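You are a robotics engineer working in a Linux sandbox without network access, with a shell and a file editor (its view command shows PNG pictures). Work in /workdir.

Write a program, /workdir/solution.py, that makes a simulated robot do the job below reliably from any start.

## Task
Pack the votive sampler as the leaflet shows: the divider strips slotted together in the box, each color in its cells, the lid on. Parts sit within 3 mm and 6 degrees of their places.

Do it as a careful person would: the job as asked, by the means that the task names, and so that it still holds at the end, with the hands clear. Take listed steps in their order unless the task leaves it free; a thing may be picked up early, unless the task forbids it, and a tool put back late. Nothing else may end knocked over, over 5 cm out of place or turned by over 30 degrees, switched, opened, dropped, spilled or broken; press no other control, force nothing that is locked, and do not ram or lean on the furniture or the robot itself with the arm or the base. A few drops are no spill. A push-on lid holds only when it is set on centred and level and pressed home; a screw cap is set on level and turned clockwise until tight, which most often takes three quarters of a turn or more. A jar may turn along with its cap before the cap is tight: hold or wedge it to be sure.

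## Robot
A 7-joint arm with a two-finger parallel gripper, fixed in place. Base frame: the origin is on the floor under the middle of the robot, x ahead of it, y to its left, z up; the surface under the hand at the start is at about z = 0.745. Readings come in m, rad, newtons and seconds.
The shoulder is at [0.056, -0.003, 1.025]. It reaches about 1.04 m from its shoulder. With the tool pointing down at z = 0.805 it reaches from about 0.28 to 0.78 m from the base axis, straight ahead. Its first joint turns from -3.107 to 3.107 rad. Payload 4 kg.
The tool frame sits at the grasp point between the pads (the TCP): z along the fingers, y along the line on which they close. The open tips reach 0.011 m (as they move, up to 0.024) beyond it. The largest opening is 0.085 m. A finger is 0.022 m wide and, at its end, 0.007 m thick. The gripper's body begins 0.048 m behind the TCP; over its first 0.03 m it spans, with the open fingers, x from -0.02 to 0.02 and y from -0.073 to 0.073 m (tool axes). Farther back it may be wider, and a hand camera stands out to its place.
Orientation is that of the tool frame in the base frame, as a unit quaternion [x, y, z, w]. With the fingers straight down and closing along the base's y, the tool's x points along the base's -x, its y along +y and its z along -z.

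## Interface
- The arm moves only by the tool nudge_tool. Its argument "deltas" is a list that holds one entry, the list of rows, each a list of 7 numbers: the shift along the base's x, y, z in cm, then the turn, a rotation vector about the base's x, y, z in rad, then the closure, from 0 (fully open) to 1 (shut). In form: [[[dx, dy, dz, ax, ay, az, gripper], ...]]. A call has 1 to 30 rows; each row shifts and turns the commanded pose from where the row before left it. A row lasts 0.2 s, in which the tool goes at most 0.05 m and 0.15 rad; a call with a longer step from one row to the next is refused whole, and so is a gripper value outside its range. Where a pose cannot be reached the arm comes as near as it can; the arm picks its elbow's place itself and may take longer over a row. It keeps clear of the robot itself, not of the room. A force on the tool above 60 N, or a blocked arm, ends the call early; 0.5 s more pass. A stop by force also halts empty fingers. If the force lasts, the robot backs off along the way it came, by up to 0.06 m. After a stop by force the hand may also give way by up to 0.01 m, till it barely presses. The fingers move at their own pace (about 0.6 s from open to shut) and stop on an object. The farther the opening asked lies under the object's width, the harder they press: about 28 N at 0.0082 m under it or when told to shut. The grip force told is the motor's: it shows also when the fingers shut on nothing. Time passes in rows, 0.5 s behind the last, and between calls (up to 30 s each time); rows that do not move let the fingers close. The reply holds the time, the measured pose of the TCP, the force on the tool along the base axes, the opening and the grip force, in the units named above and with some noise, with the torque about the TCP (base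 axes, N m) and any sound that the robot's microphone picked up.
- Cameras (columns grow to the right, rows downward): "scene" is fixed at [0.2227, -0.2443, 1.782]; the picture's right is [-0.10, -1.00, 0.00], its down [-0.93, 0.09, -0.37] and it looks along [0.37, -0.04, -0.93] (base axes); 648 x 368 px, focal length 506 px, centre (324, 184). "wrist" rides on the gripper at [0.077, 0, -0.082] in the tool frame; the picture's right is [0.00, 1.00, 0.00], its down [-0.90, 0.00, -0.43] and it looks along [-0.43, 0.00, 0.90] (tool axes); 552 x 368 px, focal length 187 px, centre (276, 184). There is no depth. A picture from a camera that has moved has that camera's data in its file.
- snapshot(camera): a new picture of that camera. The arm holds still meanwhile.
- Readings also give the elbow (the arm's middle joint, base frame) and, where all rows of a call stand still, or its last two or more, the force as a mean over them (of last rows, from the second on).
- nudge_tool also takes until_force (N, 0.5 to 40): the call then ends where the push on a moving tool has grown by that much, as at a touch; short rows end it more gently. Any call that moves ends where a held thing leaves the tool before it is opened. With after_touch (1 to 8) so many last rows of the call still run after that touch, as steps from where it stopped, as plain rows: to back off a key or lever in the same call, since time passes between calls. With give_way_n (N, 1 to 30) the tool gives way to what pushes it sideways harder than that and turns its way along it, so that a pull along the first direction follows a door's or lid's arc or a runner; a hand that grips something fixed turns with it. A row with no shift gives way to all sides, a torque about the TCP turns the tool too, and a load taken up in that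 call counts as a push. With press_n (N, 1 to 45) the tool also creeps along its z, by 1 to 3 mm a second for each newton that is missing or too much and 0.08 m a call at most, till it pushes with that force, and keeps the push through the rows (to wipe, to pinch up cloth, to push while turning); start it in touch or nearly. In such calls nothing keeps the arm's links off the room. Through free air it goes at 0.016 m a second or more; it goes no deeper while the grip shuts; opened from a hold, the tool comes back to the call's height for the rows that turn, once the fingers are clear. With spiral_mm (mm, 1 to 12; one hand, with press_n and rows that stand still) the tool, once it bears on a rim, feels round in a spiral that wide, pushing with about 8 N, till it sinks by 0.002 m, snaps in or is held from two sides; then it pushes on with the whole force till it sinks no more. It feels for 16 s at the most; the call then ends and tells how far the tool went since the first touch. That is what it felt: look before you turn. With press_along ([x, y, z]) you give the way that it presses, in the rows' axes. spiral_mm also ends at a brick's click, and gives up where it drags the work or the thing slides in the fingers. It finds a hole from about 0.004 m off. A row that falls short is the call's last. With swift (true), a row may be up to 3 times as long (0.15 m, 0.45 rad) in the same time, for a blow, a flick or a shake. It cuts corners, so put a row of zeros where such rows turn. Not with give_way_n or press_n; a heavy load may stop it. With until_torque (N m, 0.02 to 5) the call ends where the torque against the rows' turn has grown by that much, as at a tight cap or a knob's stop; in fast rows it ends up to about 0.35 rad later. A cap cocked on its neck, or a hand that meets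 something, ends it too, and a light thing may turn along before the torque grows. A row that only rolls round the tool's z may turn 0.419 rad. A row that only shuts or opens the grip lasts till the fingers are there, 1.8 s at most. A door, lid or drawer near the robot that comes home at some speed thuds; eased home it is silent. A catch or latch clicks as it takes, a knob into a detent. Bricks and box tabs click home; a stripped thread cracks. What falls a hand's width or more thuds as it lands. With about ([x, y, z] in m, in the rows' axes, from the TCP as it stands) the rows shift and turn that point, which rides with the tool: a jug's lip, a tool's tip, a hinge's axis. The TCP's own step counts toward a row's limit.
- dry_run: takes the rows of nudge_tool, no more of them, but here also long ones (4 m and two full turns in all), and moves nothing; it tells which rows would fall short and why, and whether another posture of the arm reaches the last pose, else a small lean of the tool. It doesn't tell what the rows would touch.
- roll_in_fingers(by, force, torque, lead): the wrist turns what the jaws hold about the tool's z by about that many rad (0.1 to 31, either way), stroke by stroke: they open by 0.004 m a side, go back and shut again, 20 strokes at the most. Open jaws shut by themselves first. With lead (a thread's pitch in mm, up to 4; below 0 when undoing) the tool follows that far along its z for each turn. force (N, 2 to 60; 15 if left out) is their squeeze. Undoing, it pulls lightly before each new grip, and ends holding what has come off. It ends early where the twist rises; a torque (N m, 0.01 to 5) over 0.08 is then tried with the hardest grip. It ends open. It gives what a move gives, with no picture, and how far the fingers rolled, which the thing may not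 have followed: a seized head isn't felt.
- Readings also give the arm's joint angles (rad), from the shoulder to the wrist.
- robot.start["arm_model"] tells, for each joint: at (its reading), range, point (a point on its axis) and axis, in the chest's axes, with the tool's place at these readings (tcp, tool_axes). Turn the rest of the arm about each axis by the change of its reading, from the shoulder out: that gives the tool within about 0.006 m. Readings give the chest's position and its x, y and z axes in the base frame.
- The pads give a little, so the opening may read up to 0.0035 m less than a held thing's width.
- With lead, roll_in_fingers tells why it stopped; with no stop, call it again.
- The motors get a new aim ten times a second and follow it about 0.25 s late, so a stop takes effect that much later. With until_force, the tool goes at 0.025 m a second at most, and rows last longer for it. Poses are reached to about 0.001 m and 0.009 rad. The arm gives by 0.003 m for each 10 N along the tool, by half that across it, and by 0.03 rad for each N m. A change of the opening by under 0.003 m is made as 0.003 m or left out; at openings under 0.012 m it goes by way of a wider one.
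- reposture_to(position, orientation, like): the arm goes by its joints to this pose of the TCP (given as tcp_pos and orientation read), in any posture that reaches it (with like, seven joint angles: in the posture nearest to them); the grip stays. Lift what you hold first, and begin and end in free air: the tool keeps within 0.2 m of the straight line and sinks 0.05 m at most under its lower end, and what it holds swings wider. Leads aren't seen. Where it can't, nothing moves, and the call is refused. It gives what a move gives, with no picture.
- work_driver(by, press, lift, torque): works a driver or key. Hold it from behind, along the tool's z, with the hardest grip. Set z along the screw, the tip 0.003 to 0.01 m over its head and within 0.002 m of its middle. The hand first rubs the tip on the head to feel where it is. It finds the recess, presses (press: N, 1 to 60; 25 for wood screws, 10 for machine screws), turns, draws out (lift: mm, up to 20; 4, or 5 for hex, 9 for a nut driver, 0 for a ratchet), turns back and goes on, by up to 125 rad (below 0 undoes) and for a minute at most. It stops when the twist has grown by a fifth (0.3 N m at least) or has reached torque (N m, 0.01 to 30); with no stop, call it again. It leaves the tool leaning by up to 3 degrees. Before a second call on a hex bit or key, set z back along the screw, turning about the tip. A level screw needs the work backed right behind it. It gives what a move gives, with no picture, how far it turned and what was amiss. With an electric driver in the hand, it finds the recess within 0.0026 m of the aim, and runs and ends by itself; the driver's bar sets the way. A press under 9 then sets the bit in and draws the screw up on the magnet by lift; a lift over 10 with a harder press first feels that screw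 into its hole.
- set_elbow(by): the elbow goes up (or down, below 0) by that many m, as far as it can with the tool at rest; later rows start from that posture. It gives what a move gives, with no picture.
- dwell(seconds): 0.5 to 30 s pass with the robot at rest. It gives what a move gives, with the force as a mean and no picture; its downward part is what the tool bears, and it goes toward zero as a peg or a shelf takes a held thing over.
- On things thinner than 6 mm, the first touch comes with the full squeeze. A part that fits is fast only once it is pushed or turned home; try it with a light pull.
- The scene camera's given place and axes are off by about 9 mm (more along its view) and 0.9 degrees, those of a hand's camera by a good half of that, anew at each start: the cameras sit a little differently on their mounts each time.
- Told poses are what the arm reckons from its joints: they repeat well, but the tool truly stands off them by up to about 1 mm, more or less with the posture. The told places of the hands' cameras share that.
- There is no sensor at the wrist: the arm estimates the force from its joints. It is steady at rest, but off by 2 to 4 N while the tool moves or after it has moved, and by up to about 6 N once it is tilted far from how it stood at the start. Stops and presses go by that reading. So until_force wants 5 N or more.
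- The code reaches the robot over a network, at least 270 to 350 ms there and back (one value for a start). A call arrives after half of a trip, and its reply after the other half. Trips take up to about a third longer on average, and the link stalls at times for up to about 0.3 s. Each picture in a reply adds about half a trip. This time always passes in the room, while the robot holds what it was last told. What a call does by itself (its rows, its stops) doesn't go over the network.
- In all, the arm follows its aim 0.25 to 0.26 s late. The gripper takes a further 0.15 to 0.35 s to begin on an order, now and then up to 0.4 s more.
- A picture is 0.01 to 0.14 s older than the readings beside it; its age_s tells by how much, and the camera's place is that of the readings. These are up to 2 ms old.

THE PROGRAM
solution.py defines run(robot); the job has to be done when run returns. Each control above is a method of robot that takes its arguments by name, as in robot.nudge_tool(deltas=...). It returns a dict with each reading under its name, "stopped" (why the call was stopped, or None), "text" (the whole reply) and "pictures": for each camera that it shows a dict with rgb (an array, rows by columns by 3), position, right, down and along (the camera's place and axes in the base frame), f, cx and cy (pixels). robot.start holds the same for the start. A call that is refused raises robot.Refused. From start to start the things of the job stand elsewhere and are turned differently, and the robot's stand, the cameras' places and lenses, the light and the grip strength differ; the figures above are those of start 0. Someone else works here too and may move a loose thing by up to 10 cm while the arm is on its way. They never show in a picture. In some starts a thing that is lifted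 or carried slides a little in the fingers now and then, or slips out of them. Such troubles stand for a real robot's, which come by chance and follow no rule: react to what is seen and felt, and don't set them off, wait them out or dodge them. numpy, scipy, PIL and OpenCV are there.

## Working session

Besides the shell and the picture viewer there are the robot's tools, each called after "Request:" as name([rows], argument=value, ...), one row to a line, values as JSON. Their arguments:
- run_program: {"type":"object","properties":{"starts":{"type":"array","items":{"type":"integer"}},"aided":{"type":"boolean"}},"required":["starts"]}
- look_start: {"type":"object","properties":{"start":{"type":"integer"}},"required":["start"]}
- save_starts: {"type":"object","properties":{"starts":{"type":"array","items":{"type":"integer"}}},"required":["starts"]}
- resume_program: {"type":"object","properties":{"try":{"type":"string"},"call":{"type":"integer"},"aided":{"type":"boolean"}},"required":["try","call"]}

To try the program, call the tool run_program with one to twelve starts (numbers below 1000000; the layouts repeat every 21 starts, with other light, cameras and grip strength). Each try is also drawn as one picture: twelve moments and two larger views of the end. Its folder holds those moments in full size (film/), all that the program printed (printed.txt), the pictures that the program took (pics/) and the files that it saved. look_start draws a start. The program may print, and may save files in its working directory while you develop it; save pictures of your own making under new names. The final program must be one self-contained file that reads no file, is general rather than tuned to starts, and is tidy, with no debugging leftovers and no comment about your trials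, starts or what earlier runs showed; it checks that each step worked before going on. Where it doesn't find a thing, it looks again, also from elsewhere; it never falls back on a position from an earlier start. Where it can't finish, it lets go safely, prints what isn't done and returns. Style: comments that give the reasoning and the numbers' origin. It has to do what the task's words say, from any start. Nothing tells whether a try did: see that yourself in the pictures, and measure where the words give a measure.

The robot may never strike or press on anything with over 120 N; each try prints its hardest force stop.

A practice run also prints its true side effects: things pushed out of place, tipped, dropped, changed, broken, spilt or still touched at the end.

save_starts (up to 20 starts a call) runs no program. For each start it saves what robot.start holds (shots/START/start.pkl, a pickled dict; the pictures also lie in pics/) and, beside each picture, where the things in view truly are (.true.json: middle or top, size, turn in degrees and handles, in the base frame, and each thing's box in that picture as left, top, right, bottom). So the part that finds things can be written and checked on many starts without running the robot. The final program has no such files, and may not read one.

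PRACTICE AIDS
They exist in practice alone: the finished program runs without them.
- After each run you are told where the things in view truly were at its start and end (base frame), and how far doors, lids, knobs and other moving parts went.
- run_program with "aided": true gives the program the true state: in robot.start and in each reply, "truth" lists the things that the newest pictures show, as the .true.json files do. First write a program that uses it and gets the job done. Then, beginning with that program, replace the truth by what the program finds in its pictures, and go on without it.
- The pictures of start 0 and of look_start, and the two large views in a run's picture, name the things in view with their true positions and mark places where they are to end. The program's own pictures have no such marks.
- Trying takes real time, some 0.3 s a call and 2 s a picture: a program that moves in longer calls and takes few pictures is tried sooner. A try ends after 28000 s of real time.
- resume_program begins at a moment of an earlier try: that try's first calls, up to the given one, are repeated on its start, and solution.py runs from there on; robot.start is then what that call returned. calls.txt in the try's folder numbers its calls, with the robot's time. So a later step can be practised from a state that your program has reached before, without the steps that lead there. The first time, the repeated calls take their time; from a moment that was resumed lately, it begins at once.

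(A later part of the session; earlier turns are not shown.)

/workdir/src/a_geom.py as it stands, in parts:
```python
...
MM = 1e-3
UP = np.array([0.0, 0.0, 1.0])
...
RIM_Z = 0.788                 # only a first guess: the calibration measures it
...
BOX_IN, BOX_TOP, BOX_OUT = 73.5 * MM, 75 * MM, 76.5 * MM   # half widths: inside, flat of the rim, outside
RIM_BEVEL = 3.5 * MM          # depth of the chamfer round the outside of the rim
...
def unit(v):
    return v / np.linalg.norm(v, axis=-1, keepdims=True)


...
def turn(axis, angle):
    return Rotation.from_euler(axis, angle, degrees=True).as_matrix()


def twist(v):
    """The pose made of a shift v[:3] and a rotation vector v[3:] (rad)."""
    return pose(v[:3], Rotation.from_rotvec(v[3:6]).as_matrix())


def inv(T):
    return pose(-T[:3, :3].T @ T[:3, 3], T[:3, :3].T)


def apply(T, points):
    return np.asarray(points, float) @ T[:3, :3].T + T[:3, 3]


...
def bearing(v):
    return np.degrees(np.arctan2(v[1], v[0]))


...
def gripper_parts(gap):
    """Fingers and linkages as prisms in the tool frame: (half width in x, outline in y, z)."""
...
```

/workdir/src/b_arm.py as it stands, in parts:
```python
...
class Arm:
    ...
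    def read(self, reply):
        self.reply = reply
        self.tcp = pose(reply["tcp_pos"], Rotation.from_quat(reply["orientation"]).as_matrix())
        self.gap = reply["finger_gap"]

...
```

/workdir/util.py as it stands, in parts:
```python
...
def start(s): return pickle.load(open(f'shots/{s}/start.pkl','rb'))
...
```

```bash
cd /workdir; head -5 runs/005_start1/printed.txt | cut -c1-200; python3 - <<'E'
import pickle,cv2,numpy as np
ims=[]
for s in (1,5,9,13,16,7):
    L=pickle.load(open(f'runs/005_start{s}/log.pkl','rb'))
    ims.append(np.hstack([L[i]['rgb'] for i in(0,2,3)]))
cv2.imwrite('pics/a.png',cv2.resize(np.vstack(ims)[:,:,::-1],None,fx=.8,fy=.8,interpolation=cv2.INTER_AREA))
E
```

```text
True [-0.529, 0.117, -0.23, 1.929, -0.166, 0.688, 0.414] 11.7
True [ 0.52 -0.41  0.97] [-0. 25.  0.] [0.0012 0.1766] [-1.016, 0.613, -0.204, 1.367, -0.272, 0.904, 1.007]
True [0.52 0.14 0.97] [ 0. 25.  0.] [0.0008 0.2331] [0.335, 0.25, -0.082, 1.943, 0.36, 0.576, -0.675]
True [ 0.517 -0.11   0.824] [-0. 25.  0.] [0.0008 0.1343] [-0.541, 0.553, -0.283, 2.168, 0.351, 0.024, -0.017]
True [ 0.591 -0.172  0.824] [100.  25.   0.] [0.0019 0.4875] [-0.908, 1.292, -1.21, 1.058, 0.705, 1.466, 1.738]
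```

View /workdir/pics/a.png

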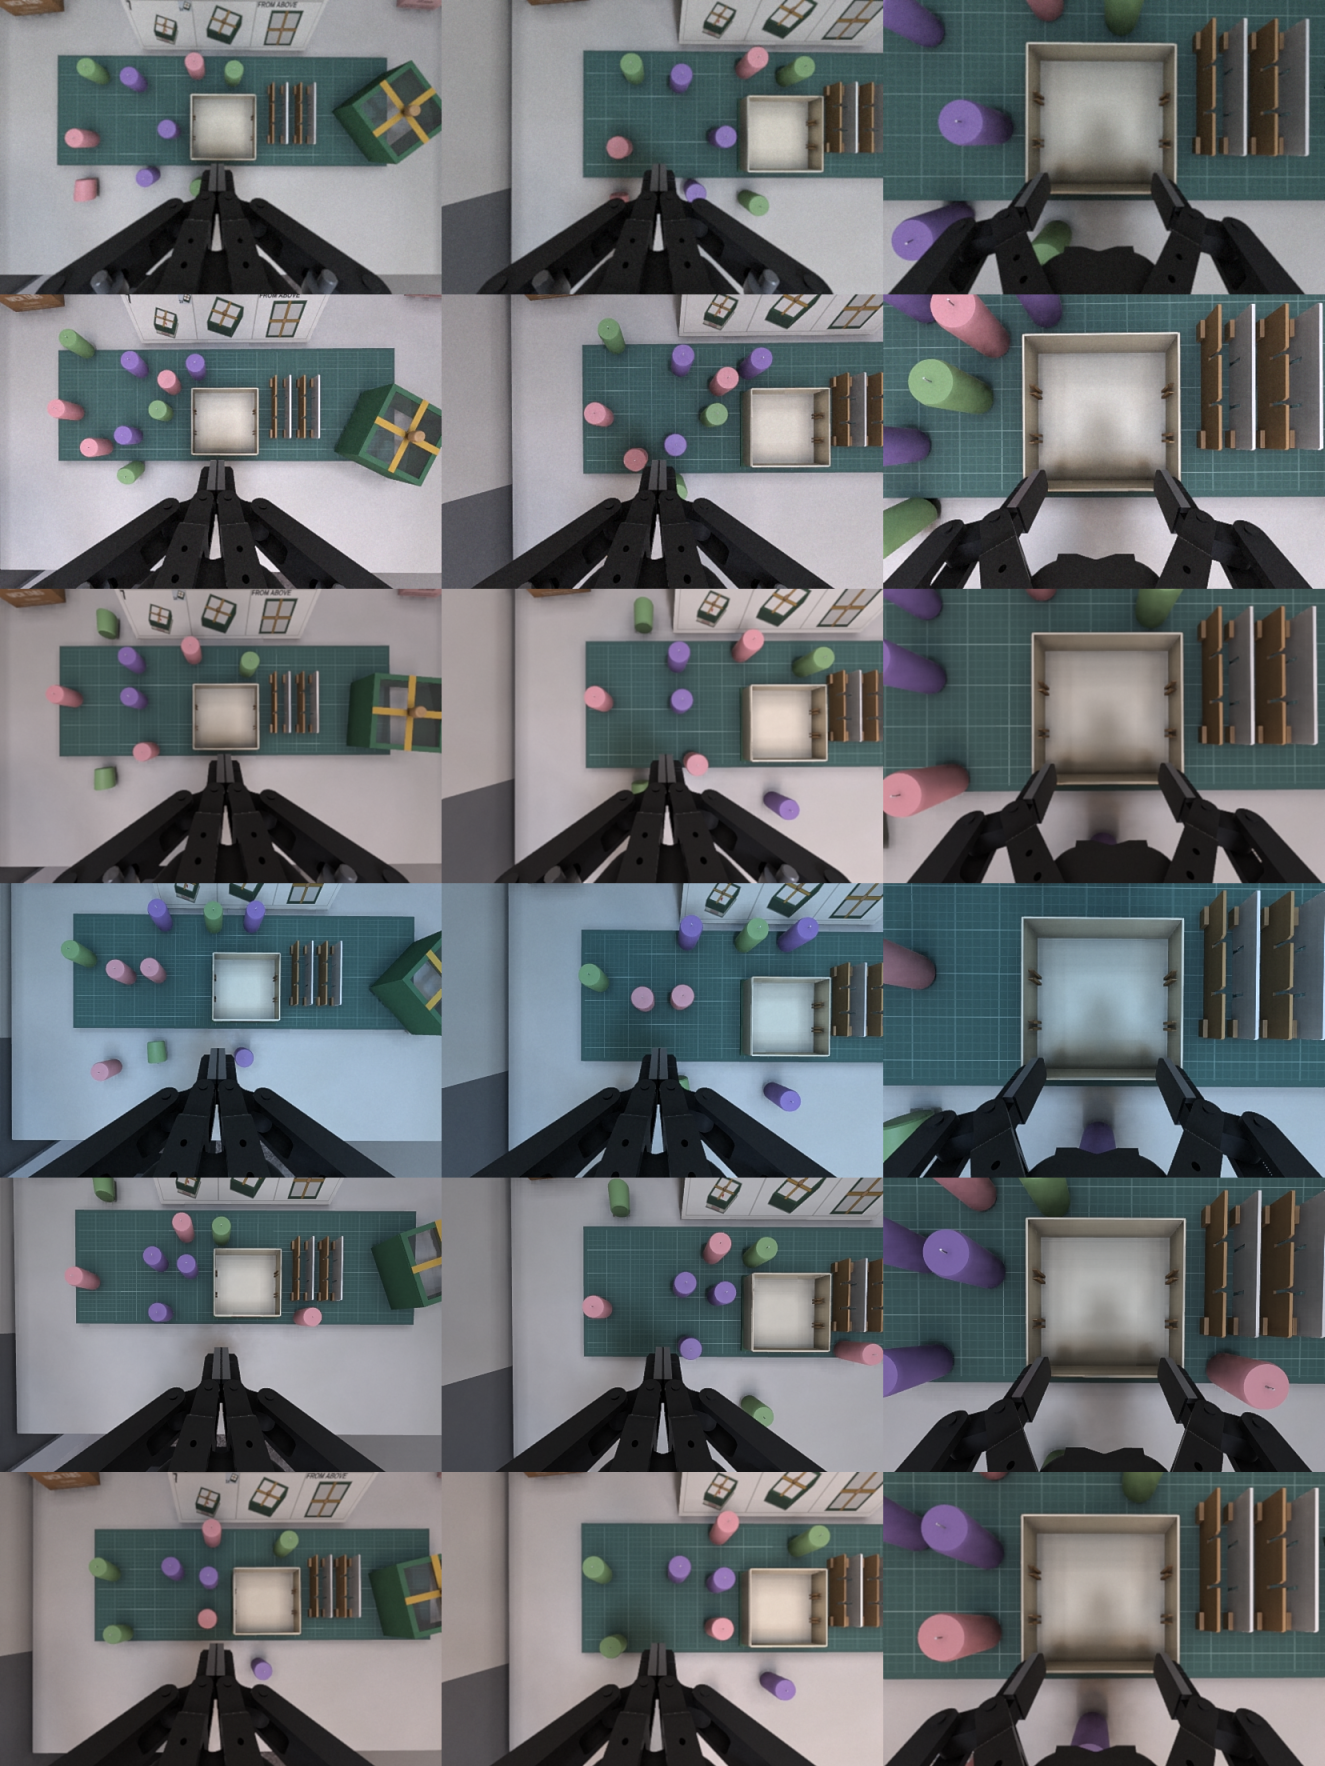

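```bash
cd /workdir; cat > src/c_view.py <<'E'

# ---------------------------------------------------------------- pictures

class Camera:
    """What is learned about the wrist camera in this start."""

    def __init__(self):
        self.mount = np.eye(4)      # its true seat, seen from its told one
        self.gains = np.ones(3)     # undo its colour cast


class View:
    """A wrist picture with the pose that it was taken from."""

    def __init__(self, picture, tcp, gap, camera):
        self.raw = np.asarray(picture["rgb"], np.float32)
        axes = np.column_stack([picture["right"], picture["down"], picture["along"]])
        self.told = pose(picture["position"], Rotation.from_matrix(axes).as_matrix())
        self.f = picture["f"]
        self.centre = np.array([picture["cx"], picture["cy"]]) - 0.5    # pixel middles lie at whole numbers
        self.tcp, self.gap, self.camera = tcp, gap, camera
        self.cache = {}

    @property
    def pose(self):
        return self.told @ self.camera.mount

    @property
    def eye(self):
        return self.pose[:3, 3]

    def project(self, points, mount=None):
        T = self.pose if mount is None else self.told @ mount
        local = (np.asarray(points, float) - T[:3, 3]) @ T[:3, :3]
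        return local[..., :2] / np.maximum(local[..., 2:], 5 * MM) * self.f + self.centre

    def on_level(self, uv, z):
        """Where the rays through these pixels meet the height z."""
        uv = (np.asarray(uv, float) - self.centre) / self.f
        rays = np.concatenate([uv, np.ones_like(uv[..., :1])], -1) @ self.pose[:3, :3].T
        return self.eye + rays * (z - self.eye[2]) / np.minimum(rays[..., 2:], -0.05)

    def kept(self, name, make):
        if name not in self.cache:
            self.cache[name] = make()
        return self.cache[name]

    @property
    def rgb(self):
        """White-balanced, with the grain smoothed."""
        return self.kept("rgb", lambda: cv2.GaussianBlur(self.raw * self.camera.gains.astype(np.float32), (0, 0), 0.6))

    @property
    def clear(self):
        """1 where the gripper does not cover the picture."""
        def make():
            covered = np.zeros(self.raw.shape[:2], np.uint8)
            palm = (37 * MM, np.array([(y, z) for y in (-45 * MM, 45 * MM) for z in (-72 * MM, -80 * MM)]))
            for width, outline in gripper_parts(self.gap) + [palm]:
                corners = [(x, y, z) for x in (-width, width) for y, z in outline]
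                uv = self.project(apply(self.tcp, corners))
                cv2.fillConvexPoly(covered, cv2.convexHull(uv.round().astype(np.int32)), 1)
            covered[[0, -1], :] = covered[:, [0, -1]] = 1
            return 1 - cv2.dilate(covered, np.ones((7, 7), np.uint8))
        return self.kept("clear", make)

    def sees(self, uv):
        return sample(self.clear, uv, order=0) > 0


def sample(image, uv, order=1):
    return map_coordinates(image, [uv[..., 1], uv[..., 0]], order=order, output=float)


def balance(camera, views):
    """The grey table is the commonest bright thing in an overview: make it neutral."""
    pixels = np.concatenate([view.raw[view.clear > 0] for view in views])
    light = pixels.sum(1)
    low, high = np.percentile(light, [60, 90])
    grey = np.median(pixels[(light >= low) & (light <= high)], axis=0)
    camera.gains = 150 / grey
    for view in views:
        view.cache.clear()


def find_edges(view, image, points, tangents, outward, reach, least):
    """Search across a model's edges for the place where `image` drops toward `outward`.

    Returns which points had such a drop (of `least` at least, within `reach`
    pixels), the pixels found and the edges' normals in the picture."""
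    uv = view.project(points)
    along = unit(view.project(points + MM * tangents) - uv)
    normal = along[:, ::-1] * [1, -1]
    normal *= np.where(np.sum((view.project(points + MM * outward) - uv) * normal, 1) < 0, -1, 1)[:, None]
    steps = np.arange(-reach - 0.75, reach + 0.76, 0.25)
    line = uv[:, None] + steps[:, None] * normal[:, None]
    profile = sum(sample(image, line + k * along[:, None]) for k in (-1, 0, 1)) / 3
    drop = profile[:, :-6] - profile[:, 6:]
    best = drop.argmax(1)
    good = (best > 0) & (best < drop.shape[1] - 1) & (drop.max(1) > least)
    # The centroid of the drop's peak places the edge to a fraction of a pixel.
    weight = np.clip(drop - 0.7 * drop.max(1, keepdims=True), 0, None)
    weight *= np.abs(np.arange(drop.shape[1]) - best[:, None]) <= 6
    found = uv + (weight @ steps[3:-3] / (weight.sum(1) + 1e-9))[:, None] * normal
    good &= view.sees(found) & view.sees(uv)
    return good, found[good], normal[good]


def solve(residuals, count, scale=0.5):
    """Robust least squares from zero, for unknowns of millimetre or milliradian size."""
    return least_squares(lambda v: residuals(v * MM), np.zeros(count), loss="cauchy",
                         f_scale=scale, diff_step=None, x_scale=1.0, max_nfev=30, xtol=1e-4, ftol=1e-5).x * MM

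E
cat > src/d_box.py <<'E'

# --------------------------------------------------------------------- box

SIDES = [(turn("z", 90 * k)[:, 0], turn("z", 90 * k)[:, 1]) for k in range(4)]    # (outward, along)


def spot_box(view):
    """A rough pose of the empty box in an overview: a pale square ringed by dark mat."""
    res, size = 3 * MM, 400
    corner = np.array([0.2, -0.75])
    grid = corner + res * np.stack(np.mgrid[:size * 2 // 3, :size * 5 // 4], -1)
    uv = view.project(np.dstack([grid, np.full(grid.shape[:2], RIM_Z)]))
    red, green = (sample(view.rgb[..., k], uv) for k in (0, 1))
    # The mat is teal, so it has far less red than green; the box has as much.
    pale = np.clip((red + 4) / (green + 4) - 0.88, -0.1, 0.1) * 10 * view.sees(uv)
    offsets = res * np.stack(np.mgrid[-42:43, -42:43], -1)
    best = (0.0, None)
    for yaw in range(-45, 45, 3):
        half = np.abs(offsets @ turn("z", yaw)[:2, :2]).max(-1)
        inside, ring = (half < BOX_IN) & (half > BOX_IN - 15 * MM), (half > BOX_OUT) & (half < BOX_OUT + 12 * MM)
        kernel = inside / inside.sum() - ring / ring.sum()
        score = cv2.filter2D(pale, -1, kernel, borderType=cv2.BORDER_CONSTANT) / 2
        at = np.unravel_index(score.argmax(), score.shape)
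        if score[at] > best[0]:
            best = (score[at], pose([*grid[at], RIM_Z], turn("z", yaw)))
    return best[1] if best[0] > 0.5 else None


def rim_marks(view, box, reach):
    """The box's outline against the mat: model points (box frame), pixels, normals, sides."""
    eye = apply(inv(box), view.eye)
    marks = []
    for side, (out, along) in enumerate(SIDES):
        slope = (BOX_TOP - eye @ out) / eye[2]
        if slope < 0.02:
            continue                # seen from outside, the wall's face would be taken for the mat
        # Seen steeply, the chamfer's foot makes the outline, else the flat's edge.
        steep = slope * RIM_BEVEL < BOX_OUT - BOX_TOP
        edge = BOX_OUT * out - RIM_BEVEL * UP if steep else BOX_TOP * out
        points = edge + np.linspace(-68 * MM, 68 * MM, 35)[:, None] * along
        good, found, normal = find_edges(view, view.rgb[..., 0], apply(box, points),
                                         box[:3, :3] @ along, box[:3, :3] @ out, reach, 14)
        marks.append((points[good], found, normal, np.full(good.sum(), side)))
    return [np.concatenate(column) for column in zip(*marks)] if marks else None


def fit_box(views, box, reaches=(3, 2), calibrate=False):
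    """Fit the box's place and turn to its outline; None if too little of it fits.

    With `calibrate`, and views from several sides, its height and the camera's
    seat are fitted as well."""
    camera = views[0].camera
    for reach in reaches:
        marks = [(view, *found) for view in views if (found := rim_marks(view, box, reach))]
        if not marks:
            return None

        def unpack(v):
            v = np.pad(v, (0, 11 - len(v)))
            return box @ twist([v[0], v[1], v[4], 0, 0, v[2]]), v[3], camera.mount @ twist(v[5:])

        def residuals(v):
            # Blur widens a pale thing on all sides alike, by `bloom` (in 1000 px).
            moved, bloom, mount = unpack(v)
            return np.concatenate([np.sum((view.project(apply(moved, points), mount) - found) * normal, 1)
                                   + bloom / MM for view, points, found, normal, _ in marks] + [[v[3] / MM]])

        v = solve(residuals, 11 if calibrate else 4, scale=0.15 * reach)
        fits = np.abs(residuals(v)[:-1]) < 0.7
        box, _, camera.mount = unpack(v)
    per_side = np.bincount(np.concatenate([m[4] for m in marks])[fits], minlength=4)
    enough = min(per_side[0] + per_side[2], per_side[1] + per_side[3]) >= 14 and fits.mean() > 0.6
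    return box if enough else None

E
cat > devlib.py <<'E'
import pickle,glob,sys,time
exec(''.join(open(f).read() for f in sorted(glob.glob('/workdir/src/*.py'))))
np.set_printoptions(precision=4,suppress=True,linewidth=200)
def load(path):
    L=pickle.load(open(path,'rb'));cam=Camera();V=[]
    for c in L:
        if 'rgb' not in c: continue
        if isinstance(c['rgb'],bytes): c['rgb']=cv2.imdecode(np.frombuffer(c['rgb'],np.uint8),1)
        v=View(c,c['tcp'],c['gap'],cam);v.tag=c['tag'];v.truth=c.get('truth');v.info=c;V.append(v)
    return cam,V
def calibrated(s):
    cam,V=load(f'runs/005_start{s}/log.pkl')
    balance(cam,V[:1]);b=spot_box(V[0]);B=[v for v in V if v.tag=='box']
    b=fit_box(B,b,(16,10,5,3,2,2),True)
    for v in V:v.cache.clear()
    return cam,V,b
def save(name,ims,cols):
    H=max(i.shape[0] for i in ims);W=max(i.shape[1] for i in ims)
    ims=[cv2.copyMakeBorder(np.clip(i,0,255).astype(np.uint8),0,H-i.shape[0],0,W-i.shape[1],0) for i in ims]
    while len(ims)%cols: ims.append(np.zeros_like(ims[0]))
    cv2.imwrite(name,np.vstack([np.hstack(ims[i:i+cols]) for i in range(0,len(ims),cols)])[:,:,::-1])
E
cat > t1.py <<'E'
from devlib import *
for s in (1,5,9,13,16,7):
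    cam,V=load(f'runs/005_start{s}/log.pkl')
    balance(cam,V[:1]);t=time.time();bs=[spot_box(v) for v in V[:3]];t1=time.time()-t
    print(s,cam.gains,[None if b is None else np.r_[b[:2,3],bearing(b[:3,0])] for b in bs],round(t1,2))
    B=[v for v in V if v.tag=='box'];t=time.time()
    b=fit_box(B,bs[0],(16,10,5,3,2,2),True)
    print('   ',b[:3,3]*1e3,bearing(b[:3,0]).round(2),cam.mount[:3,3]*1e3,Rotation.from_matrix(cam.mount[:3,:3]).as_rotvec()*1e3,round(time.time()-t,2))
    for v in V:v.cache.clear()
    print('   ',[None if (x:=fit_box([v],b)) is None else np.round(np.r_[(x-b)[:2,3]*1e3,bearing(x[:3,0])-bearing(b[:3,0])],2).tolist() for v in B])
E
python3 t1.py
```

```text
1 [0.8671 0.8621 0.8427] [array([ 0.578, -0.105,  0.   ]), array([ 0.581, -0.132,  0.   ]), array([ 0.581, -0.087,  0.   ])] 0.56
    [ 579.9446 -110.0816  787.2471] 0.53 [ 1.6361  1.786  -8.1471] [  7.4492   9.7624 -10.8434] 0.17
    [[-0.03, 0.11, 0.03], [0.06, -0.04, 0.02], [-0.06, -0.09, 0.01], [0.14, 0.05, -0.05], [-0.19, 0.03, 0.03], [0.03, -0.12, 0.04]]
5 [0.7614 0.7772 0.75  ] [array([ 0.581, -0.108,  0.   ]), array([ 0.581, -0.132,  0.   ]), array([ 0.581, -0.093,  0.   ])] 0.54
    [ 580.8082 -109.5455  787.8157] -0.02 [ 3.7726  0.7332 -0.847 ] [ 6.8769 -9.0227  3.4134] 0.12
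    [[0.0, -0.32, 0.03], [-0.09, 0.15, -0.06], [-0.12, 0.01, -0.02], [-0.01, -0.05, 0.02], [-0.05, 0.04, 0.02], [0.17, 0.03, -0.05]]
9 [0.9036 0.9494 0.9375] [array([ 0.578, -0.114,  0.   ]), array([ 0.578, -0.12 ,  0.   ]), array([ 0.581, -0.09 ,  0.   ])] 0.5
    [ 580.1914 -111.0367  787.8128] 0.26 [-3.2539  0.6027 -6.2428] [7.6327 5.2774 2.2824] 0.14
    [[0.07, 0.05, 0.02], [0.07, -0.08, -0.06], [-0.06, 0.03, -0.03], [-0.02, -0.04, -0.01], [0.01, 0.04, -0.02], [-0.03, 0.0, 0.0]]
13 [1.0345 0.9036 0.8065] [array([ 0.629, -0.159,  0.   ]), array([ 0.632, -0.159,  0.   ]), array([ 0.632, -0.144,  0.   ])] 0.53
    [ 629.4262 -160.5204  787.2382] -0.2 [3.1666 1.4744 3.4535] [ 2.5982 -7.1358  1.1936] 0.14
    [[0.1, -0.05, 0.05], [-0.05, -0.16, -0.05], [-0.03, 0.02, -0.0], [0.02, 0.02, 0.0], [-0.02, 0.01, 0.02], [0.06, -0.14, 0.02]]
16 [0.9317 0.9375 0.9036] [array([ 0.626, -0.159,  0.   ]), array([ 0.632, -0.183,  0.   ]), array([ 0.626, -0.144,  0.   ])] 0.54
    [ 629.298  -159.374   787.3412] 0.13 [-0.3572 -3.3745  0.2968] [-5.2473 -0.4808 -8.2677] 0.14
    [[-0.06, 0.06, -0.0], [0.28, 0.12, 0.03], [-0.13, -0.11, 0.0], [0.06, 0.0, -0.0], [-0.19, -0.02, 0.06], [0.22, -0.18, 0.03]]
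7 [0.9317 0.9868 0.9868] [array([ 0.575, -0.204,  0.   ]), array([ 0.578, -0.228,  0.   ]), array([ 0.578, -0.189,  0.   ])] 0.54
    [ 580.214  -210.3338  787.4947] 0.16 [ 2.9413 -3.3962  0.8894] [ 5.5507  3.7843 -5.5216] 0.14
    [[0.09, 0.01, -0.03], [0.08, -0.04, 0.02], [-0.12, 0.02, 0.02], [0.03, 0.01, -0.05], [-0.15, 0.09, 0.0], [0.02, -0.1, 0.04]]
```

```bash
cd /workdir && ls && cat src/a_geom.py
```

```text
ba0.py
ba1.py
base.py
dev_collect.py
devlib.py
h0.npy
h1.npy
m2.py
meas.py
mont.py
o1.npy
pics
runs
shots
show.py
solution.py
src
start0
survey.py
t1.py
util.py
"""Pack the votive sampler: four divider strips, nine votives, the lid.

Everything is located with the wrist camera, whose seat on the gripper is
calibrated on the box at the outset. Lengths are in metres and angles in
degrees unless a name says otherwise; a pose is a 4 x 4 matrix.
"""
import cv2
import numpy as np
from scipy.ndimage import map_coordinates
from scipy.optimize import least_squares
from scipy.spatial.transform import Rotation

MM = 1e-3
UP = np.array([0.0, 0.0, 1.0])

# The leaflet, for a box whose label faces the robot: the brown strips run
# parallel to the label, the white ones across; then the votives go in row by
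# row from the back, each row listed from left to right.
LEAFLET = (("pink", "green", "purple"),
           ("purple", "pink", "green"),
           ("green", "purple", "pink"))

# Sizes of the kit, measured in rectified close-ups. The box's frame lies in the
# middle of its rim, with x away from the robot and z up.
RIM_Z = 0.788                 # only a first guess: the calibration measures it
FLOOR, BOARD, TABLE = -30 * MM, -34 * MM, -43 * MM    # heights under the rim
BOX_IN, BOX_TOP, BOX_OUT = 73.5 * MM, 75 * MM, 76.5 * MM   # half widths: inside, flat of the rim, outside
RIM_BEVEL = 3.5 * MM          # depth of the chamfer round the outside of the rim
PITCH = 50 * MM               # from cell to cell, and from divider to divider
STRIP_HALF, STRIP_THICK, STRIP_HIGH = 73 * MM, 3 * MM, 28 * MM
R_FOOT, R_TOP, VOTIVE_HIGH, WICK = 18 * MM, 21 * MM, 46 * MM, 4 * MM
LID_HALF, WINDOW_HALF, RIBBON_HALF = 80.5 * MM, 68.5 * MM, 7.2 * MM
LID_HIGH, KNOB_HIGH, KNOB_R = 60 * MM, 20 * MM, 11 * MM

# The arm, from its joint model.
SHOULDER = np.array([0.06, 0.0, 1.025])
UPPER_ARM, FOREARM, WRIST_TO_TCP = 0.421, 0.314, 0.3095
FULL_GAP = 85 * MM
FINGERS_DOWN = np.diag([1.0, -1.0, -1.0])


class Trouble(Exception):
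    """The job cannot go on."""


# ---------------------------------------------------------------- geometry

def unit(v):
    return v / np.linalg.norm(v, axis=-1, keepdims=True)


def wrap(angle, period=360.0):
    return (angle + period / 2) % period - period / 2


def pose(p=(0, 0, 0), R=None):
    T = np.eye(4)
    T[:3, 3] = p
    if R is not None:
        T[:3, :3] = R
    return T


def turn(axis, angle):
    return Rotation.from_euler(axis, angle, degrees=True).as_matrix()


def twist(v):
    """The pose made of a shift v[:3] and a rotation vector v[3:] (rad)."""
    return pose(v[:3], Rotation.from_rotvec(v[3:6]).as_matrix())


def inv(T):
    return pose(-T[:3, :3].T @ T[:3, 3], T[:3, :3].T)


def apply(T, points):
    return np.asarray(points, float) @ T[:3, :3].T + T[:3, 3]


def shifted(T, d):
    return pose(T[:3, 3] + d, T[:3, :3])


def at_height(T, z):
    return shifted(T, (z - T[2, 3]) * UP)


def misfit(A, B):
    """Distance and angle between two poses."""
    angle = Rotation.from_matrix(A[:3, :3].T @ B[:3, :3]).magnitude()
    return np.linalg.norm(A[:3, 3] - B[:3, 3]), np.degrees(angle)


def bearing(v):
    return np.degrees(np.arctan2(v[1], v[0]))


def lean(axis):
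    """Angle of a direction from the vertical."""
    return np.degrees(np.arccos(np.clip(axis[2], -1, 1)))


def hand(heading, tilt=0.0, roll=0.0):
    """Tool axes with the camera's side toward `heading`; `tilt` swings the
    fingertips from straight down toward that side, about the closing line."""
    return turn("ZYX", [heading, -tilt, roll]) @ FINGERS_DOWN


def hand_angles(T):
    """The inverse of hand(). The last joint's stop lies where the camera faces
    the robot, so the heading is counted from the direction away from it."""
    heading, pitch, roll = Rotation.from_matrix(T[:3, :3] @ FINGERS_DOWN).as_euler("ZYX", degrees=True)
    outward = bearing(T[:3, 3] - SHOULDER)
    return np.array([outward + wrap(heading - outward), -pitch, roll])


def reachable(T):
    """Whether the arm takes this pose, elbow up, well inside its joint ranges."""
    arm = T[:3, 3] - WRIST_TO_TCP * T[:3, 2] - SHOULDER
    d = np.linalg.norm(arm)
    # Folded, the arm spans 0.25 m; stretched, 0.735 m.
    if not 0.30 < d < 0.715 or np.hypot(*arm[:2]) < 0.25:
        return False
    along = (UPPER_ARM ** 2 - FOREARM ** 2 + d * d) / (2 * d)
    elbow = along * arm / d + np.sqrt(UPPER_ARM ** 2 - along ** 2) * unit(UP - arm[2] * arm / d ** 2)
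    bend = np.degrees(np.arccos(np.clip(unit(arm - elbow) @ T[:3, 2], -1, 1)))
    return bend < 105 and abs(hand_angles(T)[0] - bearing(T[:3, 3] - SHOULDER)) < 140


def tip_reach(gap):
    """How far the fingertips stand beyond the TCP; they swing on 57 mm links."""
    return 24 * MM - 57 * MM * (1 - np.sqrt(1 - ((gap / 2 - 5 * MM) / (57 * MM)) ** 2))


def gripper_parts(gap):
    """Fingers and linkages as prisms in the tool frame: (half width in x, outline in y, z)."""
    a, tip = gap / 2, tip_reach(gap)
    knuckle = tip - 37.5 * MM
    finger = [(a, tip), (a + 7 * MM, tip), (a + 14 * MM, knuckle), (a, knuckle)]
    linkage = [(a + MM, knuckle), (a + 15 * MM, knuckle), (a + 31 * MM, tip - 55 * MM),
               (62 * MM + a / 4, -78 * MM), (5 * MM, -78 * MM)]
    return [(width, np.array(outline) * [side, 1])
            for side in (1, -1) for width, outline in ((11 * MM, finger), (18 * MM, linkage))]
```

```bash
cd /workdir && cat src/b_arm.py src/c_view.py src/d_box.py devlib.py dev_collect.py
```

```text
# --------------------------------------------------------------------- arm

class Arm:
    """Absolute moves on top of the robot's relative rows."""

    def __init__(self, robot):
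        self.robot = robot
        self.closure = 0.0
        self.mount = np.eye(4)      # the camera's true seat, seen from its told one
        self.read(robot.start)
        self.aim = self.tcp         # the pose last commanded

    def read(self, reply):
        self.reply = reply
        self.tcp = pose(reply["tcp_pos"], Rotation.from_quat(reply["orientation"]).as_matrix())
        self.gap = reply["finger_gap"]

    def rows(self, waypoints, speed):
        """Rows through the waypoints, turning the way that the last joint allows."""
        rows, last = [], self.aim
        for goal in waypoints:
            p0, a0 = last[:3, 3], hand_angles(last)
            dp, da = goal[:3, 3] - p0, hand_angles(goal) - a0
            # A row lasts 0.2 s and may turn by 0.15 rad, that is 8.6 degrees.
            n = int(np.ceil(max(np.linalg.norm(dp) / (0.2 * speed), np.abs(da).sum() / 8, 1e-3)))
            for k in range(1, n + 1):
                step = pose(p0 + dp * k / n, hand(*(a0 + da * k / n)))
                spin = Rotation.from_matrix(step[:3, :3] @ last[:3, :3].T).as_rotvec()
                rows.append([*map(float, dp * 100 / n), *map(float, spin), self.closure])
                last = step
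        return rows

    def move(self, *waypoints, speed=0.2, touch=None):
        """Go through the waypoints; with `touch` (N), stop at such a push.
        Tells whether the last one was reached."""
        rows = self.rows(waypoints, speed)
        options = {"until_force": touch} if touch else {}
        for k in range(0, len(rows), 30):
            self.read(self.robot.nudge_tool(deltas=[rows[k:k + 30]], **options))
            if self.reply["stopped"]:
                break
        off, turned = misfit(self.tcp, waypoints[-1])
        arrived = not self.reply["stopped"] and off < 4 * MM and turned < 2
        self.aim = waypoints[-1] if arrived else self.tcp
        return arrived

    def settle(self, goal):
        """Go to a pose in free air and trim away what the joints' friction leaves."""
        aim = goal
        for _ in range(4):
            if not self.move(aim, speed=0.1):
                return False
            off, turned = misfit(self.tcp, goal)
            if off < 0.5 * MM and turned < 0.35:
                break
            error = inv(self.tcp) @ goal
            spin = Rotation.from_matrix(error[:3, :3]).as_rotvec()
            aim = aim @ twist(0.6 * np.r_[error[:3, 3], spin])
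        return True

    def grip(self, gap):
        """Drive the fingers to an opening (0 shuts them hard); tells where they stopped."""
        self.closure = float(np.clip(1 - gap / FULL_GAP, 0, 1))
        self.read(self.robot.nudge_tool(deltas=[[[0, 0, 0, 0, 0, 0, self.closure]] * 2]))
        return self.gap

    def unwind(self, goal):
        """Go to a pose high over the table in the posture with the elbow up and the wrist centred."""
        like = [np.radians(bearing(goal[:3, 3] - SHOULDER)), 0.3, 0.0, 1.6, 0.0, 0.8, 0.0]
        try:
            self.read(self.robot.reposture_to(
                position=goal[:3, 3].tolist(), like=[float(q) for q in like],
                orientation=Rotation.from_matrix(goal[:3, :3]).as_quat().tolist()))
            self.aim = self.tcp
        except self.robot.Refused:
            pass                    # plain rows get there too, with the elbow less upright
        return self.move(goal)

    def look(self):
        return View(self.robot.snapshot(camera="wrist")["pictures"]["wrist"], self.tcp, self.gap, self.mount)


# ---------------------------------------------------------------- pictures

class Camera:
    """What is learned about the wrist camera in this start."""

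    def __init__(self):
        self.mount = np.eye(4)      # its true seat, seen from its told one
        self.gains = np.ones(3)     # undo its colour cast


class View:
    """A wrist picture with the pose that it was taken from."""

    def __init__(self, picture, tcp, gap, camera):
        self.raw = np.asarray(picture["rgb"], np.float32)
        axes = np.column_stack([picture["right"], picture["down"], picture["along"]])
        self.told = pose(picture["position"], Rotation.from_matrix(axes).as_matrix())
        self.f = picture["f"]
        self.centre = np.array([picture["cx"], picture["cy"]]) - 0.5    # pixel middles lie at whole numbers
        self.tcp, self.gap, self.camera = tcp, gap, camera
        self.cache = {}

    @property
    def pose(self):
        return self.told @ self.camera.mount

    @property
    def eye(self):
        return self.pose[:3, 3]

    def project(self, points, mount=None):
        T = self.pose if mount is None else self.told @ mount
        local = (np.asarray(points, float) - T[:3, 3]) @ T[:3, :3]
        return local[..., :2] / np.maximum(local[..., 2:], 5 * MM) * self.f + self.centre

    def on_level(self, uv, z):
        """Where the rays through these pixels meet the height z."""
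        uv = (np.asarray(uv, float) - self.centre) / self.f
        rays = np.concatenate([uv, np.ones_like(uv[..., :1])], -1) @ self.pose[:3, :3].T
        return self.eye + rays * (z - self.eye[2]) / np.minimum(rays[..., 2:], -0.05)

    def kept(self, name, make):
        if name not in self.cache:
            self.cache[name] = make()
        return self.cache[name]

    @property
    def rgb(self):
        """White-balanced, with the grain smoothed."""
        return self.kept("rgb", lambda: cv2.GaussianBlur(self.raw * self.camera.gains.astype(np.float32), (0, 0), 0.6))

    @property
    def clear(self):
        """1 where the gripper does not cover the picture."""
        def make():
            covered = np.zeros(self.raw.shape[:2], np.uint8)
            palm = (37 * MM, np.array([(y, z) for y in (-45 * MM, 45 * MM) for z in (-72 * MM, -80 * MM)]))
            for width, outline in gripper_parts(self.gap) + [palm]:
                corners = [(x, y, z) for x in (-width, width) for y, z in outline]
                uv = self.project(apply(self.tcp, corners))
                cv2.fillConvexPoly(covered, cv2.convexHull(uv.round().astype(np.int32)), 1)
            covered[[0, -1], :] = covered[:, [0, -1]] = 1
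            return 1 - cv2.dilate(covered, np.ones((7, 7), np.uint8))
        return self.kept("clear", make)

    def sees(self, uv):
        return sample(self.clear, uv, order=0) > 0


def sample(image, uv, order=1):
    return map_coordinates(image, [uv[..., 1], uv[..., 0]], order=order, output=float)


def balance(camera, views):
    """The grey table is the commonest bright thing in an overview: make it neutral."""
    pixels = np.concatenate([view.raw[view.clear > 0] for view in views])
    light = pixels.sum(1)
    low, high = np.percentile(light, [60, 90])
    grey = np.median(pixels[(light >= low) & (light <= high)], axis=0)
    camera.gains = 150 / grey
    for view in views:
        view.cache.clear()


def find_edges(view, image, points, tangents, outward, reach, least):
    """Search across a model's edges for the place where `image` drops toward `outward`.

    Returns which points had such a drop (of `least` at least, within `reach`
    pixels), the pixels found and the edges' normals in the picture."""
    uv = view.project(points)
    along = unit(view.project(points + MM * tangents) - uv)
    normal = along[:, ::-1] * [1, -1]
    normal *= np.where(np.sum((view.project(points + MM * outward) - uv) * normal, 1) < 0, -1, 1)[:, None]
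    steps = np.arange(-reach - 0.75, reach + 0.76, 0.25)
    line = uv[:, None] + steps[:, None] * normal[:, None]
    profile = sum(sample(image, line + k * along[:, None]) for k in (-1, 0, 1)) / 3
    drop = profile[:, :-6] - profile[:, 6:]
    best = drop.argmax(1)
    good = (best > 0) & (best < drop.shape[1] - 1) & (drop.max(1) > least)
    # The centroid of the drop's peak places the edge to a fraction of a pixel.
    weight = np.clip(drop - 0.7 * drop.max(1, keepdims=True), 0, None)
    weight *= np.abs(np.arange(drop.shape[1]) - best[:, None]) <= 6
    found = uv + (weight @ steps[3:-3] / (weight.sum(1) + 1e-9))[:, None] * normal
    good &= view.sees(found) & view.sees(uv)
    return good, found[good], normal[good]


def solve(residuals, count, scale=0.5):
    """Robust least squares from zero, for unknowns of millimetre or milliradian size."""
    return least_squares(lambda v: residuals(v * MM), np.zeros(count), loss="cauchy",
                         f_scale=scale, diff_step=None, x_scale=1.0, max_nfev=30, xtol=1e-4, ftol=1e-5).x * MM


# --------------------------------------------------------------------- box

SIDES = [(turn("z", 90 * k)[:, 0], turn("z", 90 * k)[:, 1]) for k in range(4)]    # (outward, along)


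def spot_box(view):
    """A rough pose of the empty box in an overview: a pale square ringed by dark mat."""
    res, size = 3 * MM, 400
    corner = np.array([0.2, -0.75])
    grid = corner + res * np.stack(np.mgrid[:size * 2 // 3, :size * 5 // 4], -1)
    uv = view.project(np.dstack([grid, np.full(grid.shape[:2], RIM_Z)]))
    red, green = (sample(view.rgb[..., k], uv) for k in (0, 1))
    # The mat is teal, so it has far less red than green; the box has as much.
    pale = np.clip((red + 4) / (green + 4) - 0.88, -0.1, 0.1) * 10 * view.sees(uv)
    offsets = res * np.stack(np.mgrid[-42:43, -42:43], -1)
    best = (0.0, None)
    for yaw in range(-45, 45, 3):
        half = np.abs(offsets @ turn("z", yaw)[:2, :2]).max(-1)
        inside, ring = (half < BOX_IN) & (half > BOX_IN - 15 * MM), (half > BOX_OUT) & (half < BOX_OUT + 12 * MM)
        kernel = inside / inside.sum() - ring / ring.sum()
        score = cv2.filter2D(pale, -1, kernel, borderType=cv2.BORDER_CONSTANT) / 2
        at = np.unravel_index(score.argmax(), score.shape)
        if score[at] > best[0]:
            best = (score[at], pose([*grid[at], RIM_Z], turn("z", yaw)))
    return best[1] if best[0] > 0.5 else None


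def rim_marks(view, box, reach):
    """The box's outline against the mat: model points (box frame), pixels, normals, sides."""
    eye = apply(inv(box), view.eye)
    marks = []
    for side, (out, along) in enumerate(SIDES):
        slope = (BOX_TOP - eye @ out) / eye[2]
        if slope < 0.02:
            continue                # seen from outside, the wall's face would be taken for the mat
        # Seen steeply, the chamfer's foot makes the outline, else the flat's edge.
        steep = slope * RIM_BEVEL < BOX_OUT - BOX_TOP
        edge = BOX_OUT * out - RIM_BEVEL * UP if steep else BOX_TOP * out
        points = edge + np.linspace(-68 * MM, 68 * MM, 35)[:, None] * along
        good, found, normal = find_edges(view, view.rgb[..., 0], apply(box, points),
                                         box[:3, :3] @ along, box[:3, :3] @ out, reach, 14)
        marks.append((points[good], found, normal, np.full(good.sum(), side)))
    return [np.concatenate(column) for column in zip(*marks)] if marks else None


def fit_box(views, box, reaches=(3, 2), calibrate=False):
    """Fit the box's place and turn to its outline; None if too little of it fits.

    With `calibrate`, and views from several sides, its height and the camera's
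    seat are fitted as well."""
    camera = views[0].camera
    for reach in reaches:
        marks = [(view, *found) for view in views if (found := rim_marks(view, box, reach))]
        if not marks:
            return None

        def unpack(v):
            v = np.pad(v, (0, 11 - len(v)))
            return box @ twist([v[0], v[1], v[4], 0, 0, v[2]]), v[3], camera.mount @ twist(v[5:])

        def residuals(v):
            # Blur widens a pale thing on all sides alike, by `bloom` (in 1000 px).
            moved, bloom, mount = unpack(v)
            return np.concatenate([np.sum((view.project(apply(moved, points), mount) - found) * normal, 1)
                                   + bloom / MM for view, points, found, normal, _ in marks] + [[v[3] / MM]])

        v = solve(residuals, 11 if calibrate else 4, scale=0.15 * reach)
        fits = np.abs(residuals(v)[:-1]) < 0.7
        box, _, camera.mount = unpack(v)
    per_side = np.bincount(np.concatenate([m[4] for m in marks])[fits], minlength=4)
    enough = min(per_side[0] + per_side[2], per_side[1] + per_side[3]) >= 14 and fits.mean() > 0.6
    return box if enough else None

import pickle,glob,sys,time
exec(''.join(open(f).read() for f in sorted(glob.glob('/workdir/src/*.py'))))
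np.set_printoptions(precision=4,suppress=True,linewidth=200)
def load(path):
    L=pickle.load(open(path,'rb'));cam=Camera();V=[]
    for c in L:
        if 'rgb' not in c: continue
        if isinstance(c['rgb'],bytes): c['rgb']=cv2.imdecode(np.frombuffer(c['rgb'],np.uint8),1)
        v=View(c,c['tcp'],c['gap'],cam);v.tag=c['tag'];v.truth=c.get('truth');v.info=c;V.append(v)
    return cam,V
def calibrated(s):
    cam,V=load(f'runs/005_start{s}/log.pkl')
    balance(cam,V[:1]);b=spot_box(V[0]);B=[v for v in V if v.tag=='box']
    b=fit_box(B,b,(16,10,5,3,2,2),True)
    for v in V:v.cache.clear()
    return cam,V,b
def save(name,ims,cols):
    H=max(i.shape[0] for i in ims);W=max(i.shape[1] for i in ims)
    ims=[cv2.copyMakeBorder(np.clip(i,0,255).astype(np.uint8),0,H-i.shape[0],0,W-i.shape[1],0) for i in ims]
    while len(ims)%cols: ims.append(np.zeros_like(ims[0]))
    cv2.imwrite(name,np.vstack([np.hstack(ims[i:i+cols]) for i in range(0,len(ims),cols)])[:,:,::-1])
import pickle
class View:
    def __init__(s,pic,tcp,gap,mount): s.pic,s.tcp,s.gap=pic,tcp,gap
def run(robot):
    a=Arm(robot);L=[]
    def truth():
        t=robot.snapshot(camera='scene')['truth'];return t
    def snap(tag):
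        r=robot.snapshot(camera='wrist');c=dict(r['pictures']['wrist']);c.update(tag=tag,tcp=a.tcp,gap=a.gap,truth=r['truth']);L.append(c);return r['truth']
    def go(*w,**k):
        ok=a.move(*w,**k);print(ok,np.round(w[-1][:3,3],3),np.round(hand_angles(w[-1])),np.round(misfit(a.tcp,w[-1]),4),a.reply['joint angles'])
    a.grip(0)
    print(a.unwind(pose([0.5,-0.1,1.02],hand(0,25))),a.reply['joint angles'],a.reply['time'])
    T=snap('survey')
    b=max((x['centre'] for x in T if 'brown' in x['name']),key=lambda c:c[1]);B=np.array([b[0]-0.035,b[1]+0.118,0])
    for y in (-0.3,0.25):
        go(pose(B+[-0.06,y,0.97],hand(0,25)));T=T+snap('survey')
    a.grip(0.085)
    for h,t in ((0,25),(100,25),(100,0),(0,0),(-100,0),(-100,25)):
        R=hand(h,t);cam=B+[0,0,0.93]+(R[:,0]*[1,1,0])*(0.03 if t==0 else -0.03)
        go(pose(cam-R@[0.077,0,-0.0814],R));snap('box')
    a.grip(0.02)
    go(pose(B+[0.035,-0.17,0.85],hand(0,20)));snap('strips')
    go(pose(B+[0.035,-0.118,0.825],hand(0,12)));snap('strips')
    a.grip(0.06)
    seen=[]
    for x in T:
        if 'lid' in x['name'] and not seen:
            seen.append(np.array(x['centre']));az=bearing(seen[0]-SHOULDER)
            go(at_height(a.tcp,0.93))
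            for d,t,z in((0.06,35,0.93),(0.0,38,0.88)):
                R=hand(az,t);go(pose(np.r_[seen[0][:2],z]-d*unit(R[:,0]*[1,1,0]),R));snap('lid')
    go(pose(B+[0,0,0.92],hand(0,20)))
    for x in sorted(T,key=lambda x:x['centre'][1]):
        c=np.array(x['centre'])
        if 'votive' not in x['name'] or any(np.linalg.norm(c-s)<.02 for s in seen):continue
        seen.append(c);az=bearing(c-SHOULDER)
        for back,side,z in ((0.05,0,0.95),(0.0,0.05,0.93))[:2 if x['tilt'] or len(seen)%3==0 else 1]:
            for t in (25,35,45,15,5):
                R=hand(az,t);G=pose(np.r_[c[:2],z]-back*unit(R[:,0]*[1,1,0])+side*R[:,1]-R@[0.077,0,-0.0814],R)
                if reachable(G):break
            go(G);snap('votive')
    pickle.dump(L,open('log.pkl','wb'))
```

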